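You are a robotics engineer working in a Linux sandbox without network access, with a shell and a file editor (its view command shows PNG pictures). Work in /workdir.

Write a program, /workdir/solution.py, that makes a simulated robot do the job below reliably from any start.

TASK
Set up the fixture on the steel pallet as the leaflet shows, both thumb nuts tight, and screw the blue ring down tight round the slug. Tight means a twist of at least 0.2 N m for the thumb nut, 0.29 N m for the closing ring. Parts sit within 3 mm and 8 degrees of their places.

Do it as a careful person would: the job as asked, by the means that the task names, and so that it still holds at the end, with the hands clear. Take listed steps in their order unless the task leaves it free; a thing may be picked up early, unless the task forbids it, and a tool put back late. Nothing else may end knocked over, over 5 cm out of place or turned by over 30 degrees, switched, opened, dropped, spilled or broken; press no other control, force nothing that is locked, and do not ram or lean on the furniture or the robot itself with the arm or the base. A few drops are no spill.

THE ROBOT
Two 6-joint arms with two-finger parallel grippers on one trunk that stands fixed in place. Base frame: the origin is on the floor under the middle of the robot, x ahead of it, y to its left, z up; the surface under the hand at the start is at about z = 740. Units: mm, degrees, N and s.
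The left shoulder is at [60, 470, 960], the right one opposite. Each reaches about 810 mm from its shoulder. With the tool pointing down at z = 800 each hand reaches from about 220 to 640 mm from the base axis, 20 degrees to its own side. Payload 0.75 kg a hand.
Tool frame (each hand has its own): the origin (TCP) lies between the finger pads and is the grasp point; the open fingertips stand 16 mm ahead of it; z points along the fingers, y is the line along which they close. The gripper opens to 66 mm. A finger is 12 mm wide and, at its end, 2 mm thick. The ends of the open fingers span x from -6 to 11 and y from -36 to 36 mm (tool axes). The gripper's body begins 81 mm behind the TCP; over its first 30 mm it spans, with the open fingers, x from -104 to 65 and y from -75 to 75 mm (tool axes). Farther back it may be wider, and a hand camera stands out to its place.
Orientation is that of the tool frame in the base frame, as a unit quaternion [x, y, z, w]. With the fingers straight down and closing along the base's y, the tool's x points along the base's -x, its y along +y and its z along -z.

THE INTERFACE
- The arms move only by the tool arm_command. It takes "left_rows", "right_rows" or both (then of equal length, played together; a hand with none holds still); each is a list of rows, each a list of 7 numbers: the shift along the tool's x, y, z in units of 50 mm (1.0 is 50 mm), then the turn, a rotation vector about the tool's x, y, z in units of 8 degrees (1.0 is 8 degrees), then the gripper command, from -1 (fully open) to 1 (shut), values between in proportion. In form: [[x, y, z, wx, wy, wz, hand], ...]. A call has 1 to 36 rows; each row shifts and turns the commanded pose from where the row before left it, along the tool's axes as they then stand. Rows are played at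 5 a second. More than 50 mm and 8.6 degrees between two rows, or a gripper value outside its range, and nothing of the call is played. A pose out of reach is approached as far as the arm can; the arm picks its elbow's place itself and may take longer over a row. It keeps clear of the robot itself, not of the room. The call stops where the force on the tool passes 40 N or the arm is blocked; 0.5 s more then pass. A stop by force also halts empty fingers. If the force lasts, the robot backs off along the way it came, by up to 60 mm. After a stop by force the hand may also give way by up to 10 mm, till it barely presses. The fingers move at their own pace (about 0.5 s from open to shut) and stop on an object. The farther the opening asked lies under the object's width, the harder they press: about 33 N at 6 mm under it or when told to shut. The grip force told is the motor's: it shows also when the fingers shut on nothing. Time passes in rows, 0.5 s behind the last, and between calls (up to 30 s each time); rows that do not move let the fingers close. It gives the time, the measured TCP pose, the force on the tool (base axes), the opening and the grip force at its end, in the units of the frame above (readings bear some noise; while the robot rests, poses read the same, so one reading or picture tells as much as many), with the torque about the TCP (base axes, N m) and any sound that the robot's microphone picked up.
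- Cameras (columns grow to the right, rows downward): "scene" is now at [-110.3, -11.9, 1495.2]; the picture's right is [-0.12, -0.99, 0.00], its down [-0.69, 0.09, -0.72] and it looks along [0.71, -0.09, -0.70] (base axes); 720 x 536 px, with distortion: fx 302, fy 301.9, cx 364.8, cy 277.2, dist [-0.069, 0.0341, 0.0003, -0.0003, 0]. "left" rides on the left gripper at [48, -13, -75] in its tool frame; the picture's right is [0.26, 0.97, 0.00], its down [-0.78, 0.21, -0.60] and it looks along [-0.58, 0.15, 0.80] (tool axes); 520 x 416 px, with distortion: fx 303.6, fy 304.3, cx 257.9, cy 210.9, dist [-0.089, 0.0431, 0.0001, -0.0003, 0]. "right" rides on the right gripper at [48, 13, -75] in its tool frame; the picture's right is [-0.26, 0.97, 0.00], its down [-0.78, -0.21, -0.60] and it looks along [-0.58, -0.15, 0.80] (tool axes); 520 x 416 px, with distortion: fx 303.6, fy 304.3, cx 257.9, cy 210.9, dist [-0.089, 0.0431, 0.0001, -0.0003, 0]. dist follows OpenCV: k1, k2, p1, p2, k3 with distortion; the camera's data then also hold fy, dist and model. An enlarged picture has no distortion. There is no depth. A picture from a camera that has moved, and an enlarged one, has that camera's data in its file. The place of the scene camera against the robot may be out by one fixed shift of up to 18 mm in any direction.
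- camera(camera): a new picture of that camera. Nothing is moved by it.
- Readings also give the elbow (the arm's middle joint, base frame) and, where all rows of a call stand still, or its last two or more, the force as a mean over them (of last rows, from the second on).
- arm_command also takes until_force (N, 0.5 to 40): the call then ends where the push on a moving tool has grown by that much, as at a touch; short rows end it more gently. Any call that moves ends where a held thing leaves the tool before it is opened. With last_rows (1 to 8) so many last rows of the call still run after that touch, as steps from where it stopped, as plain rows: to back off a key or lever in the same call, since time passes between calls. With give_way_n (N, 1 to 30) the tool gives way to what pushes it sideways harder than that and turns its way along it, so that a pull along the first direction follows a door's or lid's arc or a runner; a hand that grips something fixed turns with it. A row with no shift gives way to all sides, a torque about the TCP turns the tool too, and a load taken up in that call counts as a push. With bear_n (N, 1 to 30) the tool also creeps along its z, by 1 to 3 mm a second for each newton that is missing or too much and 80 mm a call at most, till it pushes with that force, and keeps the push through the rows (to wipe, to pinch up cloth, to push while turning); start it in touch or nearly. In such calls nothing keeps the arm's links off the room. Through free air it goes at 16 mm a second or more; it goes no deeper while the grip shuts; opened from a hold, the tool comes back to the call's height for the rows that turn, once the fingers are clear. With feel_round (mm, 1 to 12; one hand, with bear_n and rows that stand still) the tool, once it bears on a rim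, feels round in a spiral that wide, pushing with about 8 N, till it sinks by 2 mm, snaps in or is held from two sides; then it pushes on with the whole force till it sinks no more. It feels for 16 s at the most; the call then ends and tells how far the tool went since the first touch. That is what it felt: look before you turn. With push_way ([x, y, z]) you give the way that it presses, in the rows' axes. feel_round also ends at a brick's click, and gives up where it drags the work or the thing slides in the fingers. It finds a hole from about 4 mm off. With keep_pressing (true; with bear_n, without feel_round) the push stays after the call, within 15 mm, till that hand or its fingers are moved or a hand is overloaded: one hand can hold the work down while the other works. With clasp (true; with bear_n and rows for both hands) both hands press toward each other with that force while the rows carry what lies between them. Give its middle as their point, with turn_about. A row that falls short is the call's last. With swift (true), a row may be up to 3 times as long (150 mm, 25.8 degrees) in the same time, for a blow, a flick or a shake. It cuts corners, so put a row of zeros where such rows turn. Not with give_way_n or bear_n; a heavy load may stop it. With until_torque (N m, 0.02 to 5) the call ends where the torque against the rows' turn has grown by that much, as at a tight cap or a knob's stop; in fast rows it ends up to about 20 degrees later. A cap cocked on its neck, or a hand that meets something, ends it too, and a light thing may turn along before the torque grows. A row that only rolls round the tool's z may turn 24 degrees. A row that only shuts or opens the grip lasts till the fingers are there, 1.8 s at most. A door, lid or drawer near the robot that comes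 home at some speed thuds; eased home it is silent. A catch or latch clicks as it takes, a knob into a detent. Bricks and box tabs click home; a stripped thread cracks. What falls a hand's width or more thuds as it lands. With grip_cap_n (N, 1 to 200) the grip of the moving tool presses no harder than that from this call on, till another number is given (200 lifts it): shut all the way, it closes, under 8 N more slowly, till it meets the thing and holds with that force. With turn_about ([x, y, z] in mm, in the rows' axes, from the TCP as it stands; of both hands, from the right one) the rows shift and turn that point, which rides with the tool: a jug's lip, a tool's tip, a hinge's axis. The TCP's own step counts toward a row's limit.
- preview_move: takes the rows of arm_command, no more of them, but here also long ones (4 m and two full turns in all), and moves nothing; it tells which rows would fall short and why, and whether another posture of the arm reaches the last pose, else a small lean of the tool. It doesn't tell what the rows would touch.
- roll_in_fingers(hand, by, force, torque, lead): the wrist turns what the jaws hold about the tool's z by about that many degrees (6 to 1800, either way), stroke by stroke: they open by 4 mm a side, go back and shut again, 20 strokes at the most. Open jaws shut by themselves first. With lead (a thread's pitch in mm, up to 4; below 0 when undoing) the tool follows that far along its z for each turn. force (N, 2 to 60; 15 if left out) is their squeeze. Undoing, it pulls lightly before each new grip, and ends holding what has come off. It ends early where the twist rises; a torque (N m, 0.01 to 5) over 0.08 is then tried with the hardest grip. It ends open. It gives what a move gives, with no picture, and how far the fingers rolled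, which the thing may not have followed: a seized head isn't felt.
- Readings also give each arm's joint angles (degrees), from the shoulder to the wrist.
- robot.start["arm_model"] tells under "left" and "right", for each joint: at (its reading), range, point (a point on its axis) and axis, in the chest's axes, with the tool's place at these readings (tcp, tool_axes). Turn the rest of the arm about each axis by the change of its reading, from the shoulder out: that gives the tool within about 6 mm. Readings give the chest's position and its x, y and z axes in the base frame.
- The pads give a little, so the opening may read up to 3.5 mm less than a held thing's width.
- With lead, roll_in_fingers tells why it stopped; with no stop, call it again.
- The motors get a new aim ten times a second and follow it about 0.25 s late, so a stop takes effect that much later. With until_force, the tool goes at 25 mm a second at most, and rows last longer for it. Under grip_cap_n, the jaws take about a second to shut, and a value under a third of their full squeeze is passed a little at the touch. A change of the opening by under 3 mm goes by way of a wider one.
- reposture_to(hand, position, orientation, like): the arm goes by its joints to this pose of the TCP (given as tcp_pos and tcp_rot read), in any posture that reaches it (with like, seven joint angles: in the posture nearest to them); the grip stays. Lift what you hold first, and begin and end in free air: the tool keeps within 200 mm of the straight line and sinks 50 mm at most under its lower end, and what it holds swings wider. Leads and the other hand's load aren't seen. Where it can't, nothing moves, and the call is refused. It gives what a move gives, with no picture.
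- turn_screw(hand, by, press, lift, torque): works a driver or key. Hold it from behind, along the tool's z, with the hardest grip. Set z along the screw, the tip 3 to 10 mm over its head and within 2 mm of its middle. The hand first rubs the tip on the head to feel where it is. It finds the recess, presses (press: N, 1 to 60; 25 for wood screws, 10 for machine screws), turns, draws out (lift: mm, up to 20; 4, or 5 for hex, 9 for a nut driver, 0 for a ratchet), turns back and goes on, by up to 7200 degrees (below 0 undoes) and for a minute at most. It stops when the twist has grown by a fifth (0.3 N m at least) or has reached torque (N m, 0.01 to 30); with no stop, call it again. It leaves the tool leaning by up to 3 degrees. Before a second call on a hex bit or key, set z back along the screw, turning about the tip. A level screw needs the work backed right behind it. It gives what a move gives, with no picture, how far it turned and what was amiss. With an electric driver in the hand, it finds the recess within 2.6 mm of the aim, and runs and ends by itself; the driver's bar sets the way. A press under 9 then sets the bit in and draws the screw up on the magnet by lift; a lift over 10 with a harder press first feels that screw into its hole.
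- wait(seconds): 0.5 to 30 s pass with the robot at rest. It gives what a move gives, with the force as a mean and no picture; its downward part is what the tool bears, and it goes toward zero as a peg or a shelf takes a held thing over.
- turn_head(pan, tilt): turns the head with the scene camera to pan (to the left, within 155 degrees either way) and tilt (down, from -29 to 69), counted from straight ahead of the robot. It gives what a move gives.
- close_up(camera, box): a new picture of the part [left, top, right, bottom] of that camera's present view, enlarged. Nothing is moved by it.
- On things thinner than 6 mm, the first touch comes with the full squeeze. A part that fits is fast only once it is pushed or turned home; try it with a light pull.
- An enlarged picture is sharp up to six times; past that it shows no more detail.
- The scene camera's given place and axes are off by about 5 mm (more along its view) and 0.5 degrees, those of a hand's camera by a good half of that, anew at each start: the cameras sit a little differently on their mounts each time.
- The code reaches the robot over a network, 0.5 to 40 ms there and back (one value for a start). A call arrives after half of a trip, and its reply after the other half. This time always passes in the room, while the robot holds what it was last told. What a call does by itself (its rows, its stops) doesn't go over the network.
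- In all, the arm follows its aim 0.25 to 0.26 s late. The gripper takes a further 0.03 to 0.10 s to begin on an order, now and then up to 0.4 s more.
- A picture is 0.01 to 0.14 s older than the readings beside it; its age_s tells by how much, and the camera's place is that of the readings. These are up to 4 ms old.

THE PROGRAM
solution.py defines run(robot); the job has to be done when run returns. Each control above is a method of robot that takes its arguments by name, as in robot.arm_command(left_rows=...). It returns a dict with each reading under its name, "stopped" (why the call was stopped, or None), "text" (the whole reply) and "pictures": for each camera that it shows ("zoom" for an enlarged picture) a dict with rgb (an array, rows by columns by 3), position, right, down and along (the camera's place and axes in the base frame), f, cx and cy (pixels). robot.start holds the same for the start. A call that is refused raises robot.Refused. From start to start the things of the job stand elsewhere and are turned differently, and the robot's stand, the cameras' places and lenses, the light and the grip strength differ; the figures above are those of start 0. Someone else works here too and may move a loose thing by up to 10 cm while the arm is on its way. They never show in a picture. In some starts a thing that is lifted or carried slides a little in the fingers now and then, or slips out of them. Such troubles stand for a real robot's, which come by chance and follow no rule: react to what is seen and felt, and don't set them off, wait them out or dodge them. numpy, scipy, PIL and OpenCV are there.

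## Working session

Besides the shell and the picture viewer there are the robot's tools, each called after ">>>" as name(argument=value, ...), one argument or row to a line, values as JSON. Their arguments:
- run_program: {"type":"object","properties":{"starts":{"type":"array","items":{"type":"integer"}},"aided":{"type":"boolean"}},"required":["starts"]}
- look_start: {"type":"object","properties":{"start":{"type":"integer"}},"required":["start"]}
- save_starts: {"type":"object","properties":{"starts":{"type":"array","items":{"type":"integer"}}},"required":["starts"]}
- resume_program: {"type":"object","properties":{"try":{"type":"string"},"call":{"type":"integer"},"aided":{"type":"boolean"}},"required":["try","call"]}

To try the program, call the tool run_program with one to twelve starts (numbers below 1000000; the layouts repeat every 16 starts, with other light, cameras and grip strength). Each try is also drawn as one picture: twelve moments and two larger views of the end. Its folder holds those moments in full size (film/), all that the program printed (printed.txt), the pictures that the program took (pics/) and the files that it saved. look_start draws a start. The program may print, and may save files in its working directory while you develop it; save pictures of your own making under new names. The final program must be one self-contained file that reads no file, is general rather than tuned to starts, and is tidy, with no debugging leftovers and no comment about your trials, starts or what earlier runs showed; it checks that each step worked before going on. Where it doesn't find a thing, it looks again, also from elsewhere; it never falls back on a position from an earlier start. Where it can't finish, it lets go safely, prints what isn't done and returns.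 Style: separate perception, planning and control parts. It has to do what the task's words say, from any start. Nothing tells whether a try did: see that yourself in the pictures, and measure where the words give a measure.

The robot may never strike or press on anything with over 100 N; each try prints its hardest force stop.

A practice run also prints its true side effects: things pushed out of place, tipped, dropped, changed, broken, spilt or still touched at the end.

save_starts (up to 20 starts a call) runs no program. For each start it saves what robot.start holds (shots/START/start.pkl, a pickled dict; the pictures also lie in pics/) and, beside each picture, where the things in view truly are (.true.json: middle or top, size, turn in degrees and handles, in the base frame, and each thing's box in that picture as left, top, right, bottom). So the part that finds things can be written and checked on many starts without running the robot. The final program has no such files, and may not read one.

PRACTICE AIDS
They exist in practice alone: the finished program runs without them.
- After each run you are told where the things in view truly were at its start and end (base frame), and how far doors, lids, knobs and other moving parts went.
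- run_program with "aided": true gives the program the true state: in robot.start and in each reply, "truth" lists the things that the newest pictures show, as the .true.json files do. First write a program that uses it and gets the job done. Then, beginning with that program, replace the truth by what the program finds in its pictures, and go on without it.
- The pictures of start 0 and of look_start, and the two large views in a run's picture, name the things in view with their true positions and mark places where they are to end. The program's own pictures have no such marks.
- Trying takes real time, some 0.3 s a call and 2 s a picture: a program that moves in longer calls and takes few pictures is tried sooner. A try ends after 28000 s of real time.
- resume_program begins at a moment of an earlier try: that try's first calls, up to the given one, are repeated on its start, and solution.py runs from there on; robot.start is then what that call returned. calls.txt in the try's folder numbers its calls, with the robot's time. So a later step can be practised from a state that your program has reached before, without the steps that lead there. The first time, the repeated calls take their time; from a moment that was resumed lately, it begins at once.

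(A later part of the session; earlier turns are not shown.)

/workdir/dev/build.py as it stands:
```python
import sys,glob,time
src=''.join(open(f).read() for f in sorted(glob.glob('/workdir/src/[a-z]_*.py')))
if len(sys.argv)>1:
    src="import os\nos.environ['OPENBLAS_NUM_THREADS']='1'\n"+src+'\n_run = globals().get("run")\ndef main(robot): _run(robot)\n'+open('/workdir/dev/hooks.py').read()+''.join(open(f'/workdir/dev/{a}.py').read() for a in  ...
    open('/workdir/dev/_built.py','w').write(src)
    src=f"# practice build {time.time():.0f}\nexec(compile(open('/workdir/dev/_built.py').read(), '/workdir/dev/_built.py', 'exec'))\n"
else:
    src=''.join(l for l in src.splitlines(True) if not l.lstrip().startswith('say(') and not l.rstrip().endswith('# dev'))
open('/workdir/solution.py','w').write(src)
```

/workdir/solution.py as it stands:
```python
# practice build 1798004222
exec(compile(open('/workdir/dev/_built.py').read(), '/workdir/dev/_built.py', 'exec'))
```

```bash
cd /workdir && python3 dev/build.py && wc solution.py && python3 -m py_compile solution.py && grep -n "say(\|# dev\|open(\|pickle\|truth\|import " solution.py; python3 -m pyflakes solution.py 2>&1 | head; grep -n -i "start [0-9]\|run [0-9]\|trial\|earlier\|practice\|debug" solution.py; awk 'length>140' solution.py | wc -l; python3 - <<'E'
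import ast,re
src=open('/workdir/solution.py').read()
t=ast.parse(src)
names=[]
for n in ast.walk(t):
    if isinstance(n,(ast.FunctionDef,ast.ClassDef)): names.append(n.name)
    if isinstance(n,ast.Assign):
        for tg in n.targets:
            for x in ast.walk(tg):
                if isinstance(x,ast.Name): names.append(x.id)
                if isinstance(x,ast.Attribute): names.append(x.attr)
print([n for n in set(names) if len(re.findall(r'\b'+n+r'\b',src))<2 and not n.startswith('__')])
E
cp solution.py /tmp/solution_final.py; md5sum solution.py; sed -n 1,60p solution.py
```

```text
  2801  16642 138736 solution.py
7:import functools
8:import itertools
10:import cv2
11:import numpy as np
12:from scipy.spatial import ConvexHull
13:from scipy.spatial.transform import Rotation
2436:    def lower_and_open(self, arm):
2782:            for action in (self.handler.withdraw, lambda arm: arm.load and self.handler.lower_and_open(arm), self.handler.park):
python3.13: No module named pyflakes
712:def best_twists(view, traces, freedom, trials, random, cell=4):
727:    for trial in [np.zeros(6), *random.multivariate_normal(np.zeros(6), freedom.covariance, trials)]:
728:        trial = trial - gain @ drift @ trial
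729:        sums = view.slide(pixels(trial), bins, weights, reach, cell)
731:        found.append((sums.max(), trial + gain @ (cell * np.array([column - reach, row - reach]))))
734:        if len(chosen) < 2 + trials // 50 and all(np.abs(pixels(twist) - pixels(other)).mean() > 2 for other in chosen):
1346:    def search(self, calibration, trials, bodies):
1352:        for twist in [np.zeros(6)] + (best_twists(view, traces, hand, trials, self.world.random) if traces else []):
1414:            trial = part.at(turn(Z, step * 250 / part.shape.radius, part.middle) @ part.pose)
1415:            for score, move in best_shifts(view, [trial], others, 25, 4, 1.5):
1416:                found.append((score, shift(levelled(move, part.middle - view.eye)) @ trial.pose))
1438:        for trial in map(part.at, poses):
1439:            for score, move in best_shifts(view, [trial], others, reach, 1, 1.2):
1440:                found.append((score * len(Trace(view, trial)) ** 0.3, shift(move) @ trial.pose))
1
[]
5d1fd991519d482a513b3ed2ed40692e  solution.py
"""Builds the slug fixture on the steel pallet with two soft arms.

The file has five parts: geometry (poses and part models), perception (fitting the
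models to pictures), control (driving the arms), planning (grasps and paths) and the
job itself. Lengths are in mm, angles in degrees unless a name says otherwise.
"""
import functools
import itertools

import cv2
import numpy as np
from scipy.spatial import ConvexHull
from scipy.spatial.transform import Rotation


class Setback(Exception):
    """A step did not work."""


# =====================================================================================
# GEOMETRY
# =====================================================================================

X, Y, Z = np.eye(3)


def unit(v):
    v = np.asarray(v, float)
    return v / np.maximum(np.linalg.norm(v, axis=-1, keepdims=True), 1e-12)


def norm(v):
    return float(np.linalg.norm(v))


def frame(rotation=None, origin=(0, 0, 0)):
    pose = np.eye(4)
    if rotation is not None:
        pose[:3, :3] = rotation
    pose[:3, 3] = origin
    return pose


def shift(x, y=None, z=None):
    return frame(origin=x if y is None else (x, y, z))


def turn(axis, angle, about=(0, 0, 0)):
    rotation = cv2.Rodrigues(unit(axis) * np.radians(angle))[0]
    return frame(rotation, np.asarray(about) - rotation @ about)


def inverse(pose):
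    return frame(pose[:3, :3].T, -pose[:3, :3].T @ pose[:3, 3])


def carry(pose, points):
    return np.asarray(points) @ pose[:3, :3].T + pose[:3, 3]
```

>>> run_program(
  starts=[304,305,306,307,308,309,310,311,312,313],
)

```text
start 304: the program ran to its end; ended at 800 s after 535 calls; force stops 0; side effects: none; picture: runs/041_start304/film.png
truly, at the start (base frame, mm): dowel pin middle [330.0, -83.0, 778.0], turned 179.0 degrees; dowel pin middle [284.0, 174.0, 778.0], turned 12.0 degrees; riser plate middle [395.0, 135.0, 765.0], turned -90.0 degrees; chuck body middle [541.0, 228.0, 775.0], turned -93.0 degrees; soft jaw middle [400.0, -185.0, 777.0], turned -90.0 degrees; soft jaw middle [400.0, -260.0, 777.0], turned -90.0 degrees; slim aluminium slug middle [534.0, -77.0, 787.0], turned 17.0 degrees; thumb nut middle [533.0, -345.0, 748.0], turned 95.0 degrees; thumb nut middle [487.0, -65.0, 766.0], turned 14.0 degrees; closing ring middle [445.0, -339.0, 765.0], turned 173.0 degrees; steel pallet middle [400.0, -50.0, 792.0], turned -90.0 degrees; fixture kit board middle [410.0, -50.0, 759.0], turned -90.0 degrees
truly, at the end (base frame, mm): dowel pin middle [400.0, -13.0, 784.0], turned -149.0 degrees; dowel pin middle [400.0, -89.0, 784.0], turned 130.0 degrees; riser plate middle [400.0, -51.0, 787.0], turned 90.0 degrees; chuck body middle [400.0, -51.0, 812.0], turned 90.0 degrees; soft jaw middle [391.0, -51.0, 825.0], turned 91.0 degrees; soft jaw middle [411.0, -51.0, 825.0], turned -89.0 degrees; slim aluminium slug middle [401.0, -51.0, 835.0], turned 17.0 degrees; thumb nut middle [400.0, -112.0, 814.0], turned 93.0 degrees; thumb nut middle [400.0, 12.0, 814.0], turned 24.0 degrees; closing ring middle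 [400.0, -51.0, 833.0], turned -85.0 degrees; white banded end mill middle [509.0, 399.0, 781.0], turned -90.0 degrees; yellow collet middle [509.0, 451.0, 760.0], turned -90.0 degrees; yellow banded spot drill middle [557.0, 399.0, 781.0], turned -90.0 degrees; blue collet middle [557.0, 451.0, 760.0], turned -90.0 degrees; knurled collet nut middle [490.0, 330.0, 752.0], turned 90.0 degrees; red banded ball mill middle [605.0, 399.0, 781.0], turned -90.0 degrees
Trying again, because the nut is not where it was.
A thumb nut bears a twist of 0.33 N m.
A thumb nut bears a twist of 0.31 N m.
The ring bears a twist of 0.49 N m.
The fixture is set up, and both nuts and the ring are tight.

start 305: the program ran to its end; ended at 961 s after 630 calls; force stops 0; side effects: none; picture: runs/041_start305/film.png
truly, at the start (base frame, mm): dowel pin middle [369.0, -3.0, 778.0], turned -20.0 degrees; dowel pin middle [320.0, -109.0, 778.0], turned -105.0 degrees; riser plate middle [459.0, 202.0, 765.0], turned -99.0 degrees; chuck body middle [554.0, 88.0, 776.0], turned 96.0 degrees; soft jaw middle [450.0, -135.0, 777.0], turned -90.0 degrees; soft jaw middle [450.0, -210.0, 777.0], turned -90.0 degrees; slim aluminium slug middle [276.0, 36.0, 753.0], turned -91.0 degrees; thumb nut middle [327.0, -219.0, 766.0], turned -82.0 degrees; thumb nut middle [489.0, -199.0, 766.0], turned -169.0 degrees; closing ring middle [584.0, -204.0, 773.0], turned 154.0 degrees; steel pallet middle [450.0, 0.0, 792.0], turned -90.0 degrees; fixture kit board middle [460.0, 0.0, 759.0], turned -90.0 degrees; knurled collet nut middle [540.0, 380.0, 752.0], turned 90.0 degrees
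truly, at the end (base frame, mm): dowel pin middle [449.0, -39.0, 784.0], turned 11.0 degrees; dowel pin middle [450.0, 37.0, 784.0], turned -103.0 degrees; riser plate middle [449.0, -2.0, 787.0], turned -91.0 degrees; chuck body middle [450.0, -2.0, 812.0], turned 89.0 degrees; soft jaw middle [460.0, -2.0, 825.0], turned -93.0 degrees; slim aluminium slug middle [450.0, -1.0, 835.0], turned -94.0 degrees; thumb nut middle [448.0, -63.0, 814.0], turned -121.0 degrees; thumb nut middle [450.0, 61.0, 814.0], turned 93.0 degrees; closing ring middle [450.0, -2.0, 833.0], turned 137.0 degrees; white banded end mill middle [559.0, 449.0, 781.0], turned -90.0 degrees; yellow collet middle [559.0, 501.0, 760.0], turned -90.0 degrees; knurled collet nut middle [540.0, 380.0, 752.0], turned 90.0 degrees; yellow banded spot drill middle [607.0, 449.0, 781.0], turned -90.0 degrees; blue collet middle [607.0, 501.0, 760.0], turned -90.0 degrees; knurled collet nut middle [606.0, 380.0, 752.0], turned 90.0 degrees; red banded ball mill middle [655.0, 449.0, 781.0], turned -90.0 degrees
A thumb nut bears a twist of 0.32 N m.
A thumb nut bears a twist of 0.33 N m.
The ring bears a twist of 0.50 N m.
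The fixture is set up, and both nuts and the ring are tight.

start 306: the program ran to its end; ended at 1106 s after 689 calls; force stops 0; side effects: none; picture: runs/041_start306/film.png
truly, at the start (base frame, mm): dowel pin middle [347.0, -24.0, 778.0], turned 150.0 degrees; dowel pin middle [380.0, -202.0, 778.0], turned 134.0 degrees; riser plate middle [450.0, 164.0, 765.0], turned -78.0 degrees; chuck body middle [582.0, 219.0, 776.0], turned 178.0 degrees; soft jaw middle [450.0, -185.0, 777.0], turned -90.0 degrees; soft jaw middle [450.0, -260.0, 777.0], turned -90.0 degrees; slim aluminium slug middle [411.0, -353.0, 752.0], turned 0.0 degrees; thumb nut middle [333.0, -337.0, 748.0], turned -134.0 degrees; thumb nut middle [622.0, -308.0, 751.0], turned -49.0 degrees; closing ring middle [315.0, -172.0, 773.0], turned -107.0 degrees; steel pallet middle [450.0, -50.0, 792.0], turned -90.0 degrees; fixture kit board middle [460.0, -50.0, 759.0], turned -90.0 degrees; knurled collet nut middle [540.0, 330.0, 752.0], turned 90.0 degrees; fixture leaflet middle [767.0, -55.0, 873.0], turned -96.0 degrees
truly, at the end (base frame, mm): dowel pin middle [449.0, -90.0, 784.0], turned -176.0 degrees; dowel pin middle [450.0, -14.0, 784.0], turned 168.0 degrees; riser plate middle [450.0, -52.0, 787.0], turned -91.0 degrees; chuck body middle [450.0, -52.0, 812.0], turned 90.0 degrees; soft jaw middle [440.0, -52.0, 825.0], turned 89.0 degrees; soft jaw middle [460.0, -52.0, 825.0], turned -90.0 degrees; slim aluminium slug middle [450.0, -53.0, 835.0], turned 144.0 degrees; thumb nut middle [449.0, -113.0, 814.0], turned 164.0 degrees; thumb nut middle [450.0, 11.0, 814.0], turned 102.0 degrees; closing ring middle [450.0, -52.0, 833.0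], turned -152.0 degrees; white banded end mill middle [559.0, 399.0, 781.0], turned -90.0 degrees; yellow collet middle [559.0, 451.0, 760.0], turned -90.0 degrees; knurled collet nut middle [540.0, 330.0, 752.0], turned 90.0 degrees; yellow banded spot drill middle [607.0, 399.0, 781.0], turned -90.0 degrees; blue collet middle [607.0, 451.0, 760.0], turned -90.0 degrees; red banded ball mill middle [655.0, 399.0, 781.0], turned -90.0 degrees
A thumb nut bears a twist of 0.27 N m.
A thumb nut bears a twist of 0.29 N m.
The ring bears a twist of 0.53 N m.
The fixture is set up, and both nuts and the ring are tight.

start 307: the program ran to its end; ended at 982 s after 721 calls; force stops 0; side effects: none; picture: runs/041_start307/film.png
truly, at the start (base frame, mm): dowel pin middle [308.0, 190.0, 778.0], turned 180.0 degrees; dowel pin middle [443.0, -64.0, 778.0], turned 172.0 degrees; riser plate middle [409.0, 323.0, 765.0], turned -99.0 degrees; chuck body middle [555.0, 125.0, 776.0], turned -80.0 degrees; soft jaw middle [400.0, -85.0, 777.0], turned -90.0 degrees; soft jaw middle [400.0, -160.0, 777.0], turned -90.0 degrees; slim aluminium slug middle [295.0, 109.0, 787.0], turned -135.0 degrees; thumb nut middle [536.0, -202.0, 766.0], turned 107.0 degrees; thumb nut middle [452.0, -105.0, 766.0], turned 51.0 degrees; closing ring middle [294.0, 3.0, 773.0], turned -180.0 degrees; steel pallet middle [400.0, 50.0, 792.0], turned -90.0 degrees; fixture kit board middle [410.0, 50.0, 759.0], turned -90.0 degrees; knurled collet nut middle [490.0, 430.0, 752.0], turned 90.0 degrees; white banded end mill middle [509.0, 499.0, 781.0], turned -90.0 degrees; knurled collet nut middle [556.0, 430.0, 752.0], turned 90.0 degrees; yellow banded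 spot drill middle [557.0, 499.0, 781.0], turned -90.0 degrees
truly, at the end (base frame, mm): dowel pin middle [400.0, 89.0, 784.0], turned 133.0 degrees; dowel pin middle [400.0, 13.0, 784.0], turned -147.0 degrees; riser plate middle [400.0, 51.0, 787.0], turned 90.0 degrees; chuck body middle [400.0, 50.0, 812.0], turned -90.0 degrees; slim aluminium slug middle [400.0, 51.0, 835.0], turned -122.0 degrees; thumb nut middle [400.0, 113.0, 814.0], turned 109.0 degrees; thumb nut middle [399.0, -11.0, 814.0], turned 52.0 degrees; closing ring middle [400.0, 50.0, 833.0], turned 175.0 degrees; white banded end mill middle [509.0, 499.0, 781.0], turned -90.0 degrees; knurled collet nut middle [490.0, 430.0, 752.0], turned 90.0 degrees; yellow collet middle [509.0, 551.0, 760.0], turned -90.0 degrees; yellow banded spot drill middle [557.0, 499.0, 781.0], turned -90.0 degrees; blue collet middle [557.0, 551.0, 760.0], turned -90.0 degrees; knurled collet nut middle [556.0, 430.0, 752.0], turned 90.0 degrees; red banded ball mill middle [605.0, 499.0, 781.0], turned -90.0 degrees; red collet middle [605.0, 551.0, 760.0], turned -90.0 degrees
Trying again, because the chuck slipped out of the fingers.
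A thumb nut bears a twist of 0.30 N m.
A thumb nut bears a twist of 0.29 N m.
The ring bears a twist of 0.48 N m.
The fixture is set up, and both nuts and the ring are tight.

start 308: the program ran to its end; ended at 1151 s after 742 calls; force stops 0; side effects: none; picture: runs/041_start308/film.png
truly, at the start (base frame, mm): dowel pin middle [412.0, 249.0, 778.0], turned 80.0 degrees; dowel pin middle [333.0, 281.0, 778.0], turned 109.0 degrees; riser plate middle [507.0, 227.0, 765.0], turned -84.0 degrees; chuck body middle [635.0, 161.0, 768.0], turned 94.0 degrees; soft jaw middle [450.0, -85.0, 777.0], turned -90.0 degrees; soft jaw middle [450.0, -160.0, 777.0], turned -90.0 degrees; slim aluminium slug middle [397.0, 165.0, 787.0], turned -135.0 degrees; thumb nut middle [605.0, -49.0, 766.0], turned 146.0 degrees; thumb nut middle [446.0, -240.0, 748.0], turned -163.0 degrees; closing ring middle [529.0, -202.0, 773.0], turned -160.0 degrees; knurled collet nut middle [540.0, 430.0, 752.0], turned 90.0 degrees; white banded end mill middle [559.0, 499.0, 781.0], turned -90.0 degrees; knurled collet nut middle [606.0, 430.0, 752.0], turned 90.0 degrees; yellow banded spot drill middle [607.0, 499.0, 781.0], turned -90.0 degrees; steel pallet middle [450.0, 50.0, 792.0], turned -90.0 degrees; knurled collet nut middle [672.0, 430.0, 752.0], turned 90.0 degrees
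truly, at the end (base frame, mm): dowel pin middle [449.0, 88.0, 784.0], turned 19.0 degrees; dowel pin middle [449.0, 12.0, 784.0], turned 49.0 degrees; riser plate middle [449.0, 51.0, 787.0], turned -90.0 degrees; chuck body middle [449.0, 50.0, 812.0], turned 90.0 degrees; slim aluminium slug middle [449.0, 50.0, 835.0], turned -133.0 degrees; thumb nut middle [450.0, 112.0, 814.0], turned 136.0 degrees; thumb nut middle [449.0, -12.0, 814.0], turned 147.0 degrees; closing ring middle [449.0, 50.0, 833.0], turned -156.0 degrees; white banded end mill middle [559.0, 499.0, 781.0], turned -90.0 degrees; knurled collet nut middle [540.0, 430.0, 752.0], turned 90.0 degrees; yellow collet middle [559.0, 551.0, 760.0], turned -90.0 degrees; yellow banded spot drill middle [607.0, 499.0, 781.0], turned -90.0 degrees; blue collet middle [607.0, 551.0, 760.0], turned -90.0 degrees; knurled collet nut middle [606.0, 430.0, 752.0], turned 90.0 degrees; red banded ball mill middle [655.0, 499.0, 781.0], turned -90.0 degrees; red collet middle [655.0, 551.0, 760.0], turned -90.0 degrees
A thumb nut bears a twist of 0.31 N m.
A thumb nut bears a twist of 0.33 N m.
The ring bears a twist of 0.45 N m.
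The fixture is set up, and both nuts and the ring are tight.

start 309: the program ran to its end; ended at 877 s after 616 calls; force stops 0; side effects: none; picture: runs/041_start309/film.png
truly, at the start (base frame, mm): dowel pin middle [362.0, 30.0, 778.0], turned -169.0 degrees; dowel pin middle [417.0, -46.0, 778.0], turned 78.0 degrees; riser plate middle [445.0, 285.0, 765.0], turned -90.0 degrees; chuck body middle [577.0, 253.0, 776.0], turned 85.0 degrees; soft jaw middle [450.0, -35.0, 777.0], turned -90.0 degrees; soft jaw middle [450.0, -110.0, 777.0], turned -90.0 degrees; slim aluminium slug middle [399.0, -142.0, 787.0], turned -51.0 degrees; thumb nut middle [299.0, -103.0, 752.0], turned 42.0 degrees; thumb nut middle [518.0, -152.0, 766.0], turned -25.0 degrees; closing ring middle [608.0, 111.0, 773.0], turned 152.0 degrees; steel pallet middle [450.0, 100.0, 792.0], turned -90.0 degrees; fixture kit board middle [460.0, 100.0, 759.0], turned -90.0 degrees
truly, at the end (base frame, mm): dowel pin middle [450.0, 62.0, 784.0], turned 163.0 degrees; dowel pin middle [450.0, 138.0, 784.0], turned 86.0 degrees; riser plate middle [450.0, 100.0, 787.0], turned -90.0 degrees; chuck body middle [450.0, 101.0, 812.0], turned 90.0 degrees; soft jaw middle [440.0, 101.0, 825.0], turned 89.0 degrees; soft jaw middle [461.0, 100.0, 825.0], turned -90.0 degrees; slim aluminium slug middle [451.0, 100.0, 835.0], turned -24.0 degrees; thumb nut middle [450.0, 163.0, 814.0], turned -93.0 degrees; thumb nut middle [449.0, 39.0, 814.0], turned -69.0 degrees; closing ring middle [450.0, 101.0, 833.0], turned 126.0 degrees; knurled collet nut middle [540.0, 480.0, 752.0], turned 90.0 degrees; white banded end mill middle [559.0, 549.0, 781.0], turned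 -90.0 degrees; yellow collet middle [559.0, 601.0, 760.0], turned -90.0 degrees; yellow banded spot drill middle [607.0, 549.0, 781.0], turned -90.0 degrees; knurled collet nut middle [606.0, 480.0, 752.0], turned 90.0 degrees; blue collet middle [607.0, 601.0, 760.0], turned -90.0 degrees
A thumb nut bears a twist of 0.32 N m.
A thumb nut bears a twist of 0.31 N m.
The ring bears a twist of 0.47 N m.
The fixture is set up, and both nuts and the ring are tight.

start 310: the program ran to its end; ended at 781 s after 537 calls; force stops 0; side effects: none; picture: runs/041_start310/film.png
truly, at the start (base frame, mm): dowel pin middle [286.0, 112.0, 778.0], turned 42.0 degrees; dowel pin middle [304.0, 58.0, 778.0], turned 28.0 degrees; riser plate middle [395.0, 135.0, 765.0], turned -90.0 degrees; chuck body middle [550.0, 54.0, 776.0], turned 78.0 degrees; soft jaw middle [400.0, -185.0, 777.0], turned -90.0 degrees; soft jaw middle [400.0, -260.0, 777.0], turned -90.0 degrees; slim aluminium slug middle [577.0, -174.0, 769.0], turned -46.0 degrees; thumb nut middle [304.0, -135.0, 766.0], turned 148.0 degrees; thumb nut middle [337.0, -307.0, 766.0], turned -104.0 degrees; closing ring middle [576.0, -75.0, 767.0], turned 103.0 degrees; steel pallet middle [400.0, -50.0, 792.0], turned -90.0 degrees; fixture kit board middle [410.0, -50.0, 759.0], turned -90.0 degrees; knurled collet nut middle [490.0, 330.0, 752.0], turned 90.0 degrees; knurled collet nut middle [556.0, 330.0, 752.0], turned 90.0 degrees; white banded end mill middle [509.0, 399.0, 781.0], turned -90.0 degrees; yellow banded spot drill middle [557.0, 399.0, 781.0], turned -90.0 degrees
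truly, at the end (base frame, mm): dowel pin middle [399.0, -88.0, 784.0], turned 76.0 degrees; dowel pin middle [400.0, -12.0, 784.0], turned 56.0 degrees; riser plate middle [399.0, -50.0, 787.0], turned -90.0 degrees; chuck body middle [399.0, -50.0, 812.0], turned 90.0 degrees; soft jaw middle [409.0, -50.0, 825.0], turned -90.0 degrees; slim aluminium slug middle [399.0, -49.0, 835.0], turned -32.0 degrees; thumb nut middle [400.0, -112.0, 814.0], turned 96.0 degrees; thumb nut middle [400.0, 12.0, 814.0], turned -128.0 degrees; closing ring middle [399.0, -50.0, 833.0], turned -161.0 degrees; white banded end mill middle [509.0, 399.0, 781.0], turned -90.0 degrees; yellow collet middle [509.0, 451.0, 760.0], turned -90.0 degrees; yellow banded spot drill middle [557.0, 399.0, 781.0], turned -90.0 degrees; knurled collet nut middle [490.0, 330.0, 752.0], turned 90.0 degrees; blue collet middle [557.0, 451.0, 760.0], turned -90.0 degrees; red banded ball mill middle [605.0, 399.0, 781.0], turned -90.0 degrees; knurled collet nut middle [556.0, 330.0, 752.0], turned 90.0 degrees
A thumb nut bears a twist of 0.36 N m.
A thumb nut bears a twist of 0.33 N m.
The ring bears a twist of 0.48 N m.
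The fixture is set up, and both nuts and the ring are tight.

start 311: the program ran to its end; ended at 787 s after 528 calls; force stops 0; side effects: none; picture: runs/041_start311/film.png
truly, at the start (base frame, mm): dowel pin middle [289.0, 209.0, 778.0], turned -47.0 degrees; dowel pin middle [288.0, 171.0, 778.0], turned -62.0 degrees; riser plate middle [403.0, 250.0, 760.0], turned 79.0 degrees; chuck body middle [508.0, 73.0, 776.0], turned 93.0 degrees; soft jaw middle [400.0, -185.0, 777.0], turned -90.0 degrees; soft jaw middle [400.0, -260.0, 777.0], turned -90.0 degrees; slim aluminium slug middle [466.0, -270.0, 787.0], turned 25.0 degrees; thumb nut middle [511.0, -337.0, 748.0], turned -120.0 degrees; thumb nut middle [585.0, -286.0, 748.0], turned 55.0 degrees; closing ring middle [572.0, -193.0, 768.0], turned 120.0 degrees; steel pallet middle [400.0, -50.0, 792.0], turned -90.0 degrees; fixture kit board middle [410.0, -50.0, 759.0], turned -90.0 degrees; knurled collet nut middle [490.0, 330.0, 752.0], turned 90.0 degrees; knurled collet nut middle [556.0, 330.0, 752.0], turned 90.0 degrees; white banded end mill middle [509.0, 399.0, 781.0], turned -90.0 degrees; fixture leaflet middle [741.0, 59.0, 873.0], turned -91.0 degrees
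truly, at the end (base frame, mm): dowel pin middle [400.0, -12.0, 784.0], turned -93.0 degrees; dowel pin middle [399.0, -88.0, 784.0], turned 57.0 degrees; riser plate middle [399.0, -51.0, 787.0], turned -90.0 degrees; chuck body middle [400.0, -51.0, 812.0], turned 90.0 degrees; soft jaw middle [390.0, -50.0, 825.0], turned 91.0 degrees; soft jaw middle [410.0, -51.0, 825.0], turned -89.0 degrees; slim aluminium slug middle [400.0, -50.0, 835.0], turned 41.0 degrees; thumb nut middle [399.0, -112.0, 814.0], turned 173.0 degrees; thumb nut middle [399.0, 12.0, 814.0], turned 91.0 degrees; closing ring middle [400.0, -51.0, 833.0], turned 105.0 degrees; white banded end mill middle [509.0, 399.0, 781.0], turned -90.0 degrees; yellow collet middle [509.0, 451.0, 760.0], turned -90.0 degrees; yellow banded spot drill middle [557.0, 399.0, 781.0], turned -90.0 degrees; knurled collet nut middle [490.0, 330.0, 752.0], turned 90.0 degrees; blue collet middle [557.0, 451.0, 760.0], turned -90.0 degrees; red banded ball mill middle [605.0, 399.0, 781.0], turned -90.0 degrees
Trying again, because the nut is not where it was.
A thumb nut bears a twist of 0.35 N m.
A thumb nut bears a twist of 0.32 N m.
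The ring bears a twist of 0.55 N m.
The fixture is set up, and both nuts and the ring are tight.

start 312: the program ran to its end; ended at 957 s after 655 calls; force stops 0; side effects: none; picture: runs/041_start312/film.png
truly, at the start (base frame, mm): dowel pin middle [365.0, -55.0, 778.0], turned -90.0 degrees; dowel pin middle [567.0, -119.0, 778.0], turned -92.0 degrees; riser plate middle [380.0, 180.0, 760.0], turned -180.0 degrees; chuck body middle [619.0, 98.0, 774.0], turned 104.0 degrees; soft jaw middle [450.0, -235.0, 777.0], turned -90.0 degrees; soft jaw middle [450.0, -310.0, 777.0], turned -90.0 degrees; slim aluminium slug middle [262.0, -270.0, 752.0], turned -90.0 degrees; thumb nut middle [434.0, 43.0, 766.0], turned 103.0 degrees; thumb nut middle [532.0, -172.0, 766.0], turned -19.0 degrees; closing ring middle [400.0, -275.0, 773.0], turned 180.0 degrees; steel pallet middle [450.0, -100.0, 792.0], turned -90.0 degrees; fixture kit board middle [460.0, -100.0, 759.0], turned -90.0 degrees; knurled collet nut middle [540.0, 280.0, 752.0], turned 90.0 degrees; knurled collet nut middle [606.0, 280.0, 752.0], turned 90.0 degrees; white banded end mill middle [559.0, 349.0, 781.0], turned -90.0 degrees
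truly, at the end (base frame, mm): dowel pin middle [450.0, -62.0, 784.0], turned -57.0 degrees; dowel pin middle [450.0, -138.0, 784.0], turned -34.0 degrees; riser plate middle [450.0, -100.0, 787.0], turned 90.0 degrees; chuck body middle [451.0, -100.0, 812.0], turned 90.0 degrees; soft jaw middle [460.0, -99.0, 825.0], turned -92.0 degrees; slim aluminium slug middle [451.0, -99.0, 835.0], turned -75.0 degrees; thumb nut middle [450.0, -38.0, 814.0], turned 59.0 degrees; thumb nut middle [449.0, -162.0, 814.0], turned -24.0 degrees; closing ring middle [450.0, -100.0, 833.0], turned 161.0 degrees; white banded end mill middle [559.0, 349.0, 781.0], turned -90.0 degrees; yellow collet middle [559.0, 401.0, 760.0], turned -90.0 degrees; yellow banded spot drill middle [607.0, 349.0, 781.0], turned -90.0 degrees; blue collet middle [607.0, 401.0, 760.0], turned -90.0 degrees; knurled collet nut middle [540.0, 280.0, 752.0], turned 90.0 degrees; red collet middle [655.0, 401.0, 760.0], turned -90.0 degrees; red banded ball mill middle [655.0, 349.0, 781.0], turned -90.0 degrees
A thumb nut bears a twist of 0.37 N m.
A thumb nut bears a twist of 0.33 N m.
The ring bears a twist of 0.57 N m.
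The fixture is set up, and both nuts and the ring are tight.

start 313: the program ran to its end; ended at 933 s after 612 calls; force stops 0; side effects: none; picture: runs/041_start313/film.png
truly, at the start (base frame, mm): dowel pin middle [395.0, 177.0, 778.0], turned 127.0 degrees; dowel pin middle [330.0, 141.0, 778.0], turned -80.0 degrees; riser plate middle [464.0, 268.0, 765.0], turned 139.0 degrees; chuck body middle [588.0, 126.0, 776.0], turned -84.0 degrees; soft jaw middle [450.0, -135.0, 777.0], turned -90.0 degrees; soft jaw middle [450.0, -210.0, 777.0], turned -90.0 degrees; slim aluminium slug middle [290.0, -186.0, 769.0], turned 164.0 degrees; thumb nut middle [347.0, 76.0, 766.0], turned 152.0 degrees; thumb nut middle [356.0, -248.0, 766.0], turned 75.0 degrees; closing ring middle [602.0, -143.0, 773.0], turned -105.0 degrees; steel pallet middle [450.0, 0.0, 792.0], turned -90.0 degrees; fixture kit board middle [460.0, 0.0, 759.0], turned -90.0 degrees
truly, at the end (base frame, mm): dowel pin middle [450.0, 38.0, 784.0], turned 81.0 degrees; dowel pin middle [450.0, -39.0, 784.0], turned -110.0 degrees; riser plate middle [450.0, -1.0, 787.0], turned 90.0 degrees; chuck body middle [450.0, -1.0, 812.0], turned -91.0 degrees; soft jaw middle [460.0, 0.0, 825.0], turned -91.0 degrees; slim aluminium slug middle [450.0, 0.0, 835.0], turned 164.0 degrees; thumb nut middle [450.0, 62.0, 814.0], turned 146.0 degrees; thumb nut middle [449.0, -62.0, 814.0], turned 54.0 degrees; closing ring middle [450.0, -1.0, 833.0], turned -122.0 degrees; white banded end mill middle [559.0, 449.0, 781.0], turned -90.0 degrees; yellow collet middle [559.0, 501.0, 760.0], turned -90.0 degrees; knurled collet nut middle [540.0, 380.0, 752.0], turned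 90.0 degrees; yellow banded spot drill middle [607.0, 449.0, 781.0], turned -90.0 degrees; blue collet middle [607.0, 501.0, 760.0], turned -90.0 degrees; knurled collet nut middle [606.0, 380.0, 752.0], turned 90.0 degrees; red banded ball mill middle [655.0, 449.0, 781.0], turned -90.0 degrees
A thumb nut bears a twist of 0.33 N m.
Trying again, because the nut is not where it was.
A thumb nut bears a twist of 0.29 N m.
The ring bears a twist of 0.45 N m.
The fixture is set up, and both nuts and the ring are tight.
```

```bash
cd /workdir; cat dev/verify.py; python3 dev/verify.py 041 305,450,0 307,400,50 308,450,50 310,400,-50 312,450,-100 313,450,0
```

```text
"verify.py RUNPREFIX x,y per start..: last hand picture of the fixture before the ring is on, and the last scene view"
import sys,glob,json,cv2,numpy as np
LAY={0:None}
def crop(f,P,half,size=300):
    c=json.load(open(f)); R=np.array([c['right'],c['down'],c['along']]); p=R@(P-np.array(c['position']))
    if p[2]<40: return None
    im=cv2.imread(f[:-4]+'png'); u=np.array([c['cx'],c['cy']])+c['f']*p[:2]/p[2]; h=c['f']*half/p[2]
    if not(0.15*im.shape[1]<u[0]<0.85*im.shape[1] and 0.15*im.shape[0]<u[1]<0.85*im.shape[0]): return None
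    s=size/(2*h); M=np.array([[s,0,size/2-s*u[0]],[0,s,size/2-s*u[1]]])
    return cv2.warpAffine(im,M,(size,size),flags=cv2.INTER_AREA),p[2]
rows=[]
for a in sys.argv[2:]:
    s,x,y=map(int,a.split(',')); d=f'/workdir/runs/{sys.argv[1]}_start{s}'
    fs=sorted(glob.glob(d+'/pics/*.json'),key=lambda f:int(f.split('/')[-1].split('_')[0]))[::-1]
    last=pre=None
    for f in fs:
        r=crop(f,np.array([x,y,828.]),48)
        if r is None: continue
        im,dist=r
        if dist>400:
            if last is None:
                r2=crop(f,np.array([x,y,815.]),95); last=r2[0]
            continue
        b=im.astype(int); blue=((b[...,0]-b[...,2]>45)).mean()
        if blue<0.004: pre=im; break
    t=np.vstack([pre,last if last is not None else 0*pre]); cv2.putText(t,str(s),(5,22),0,.8,(0,255,255),2); rows.append(t)
while len(rows)%4: rows.append(0*rows[0])
cv2.imwrite('/workdir/v/a.png',np.vstack([np.hstack(rows[i:i+4]) for i in range(0,len(rows),4)]))
```

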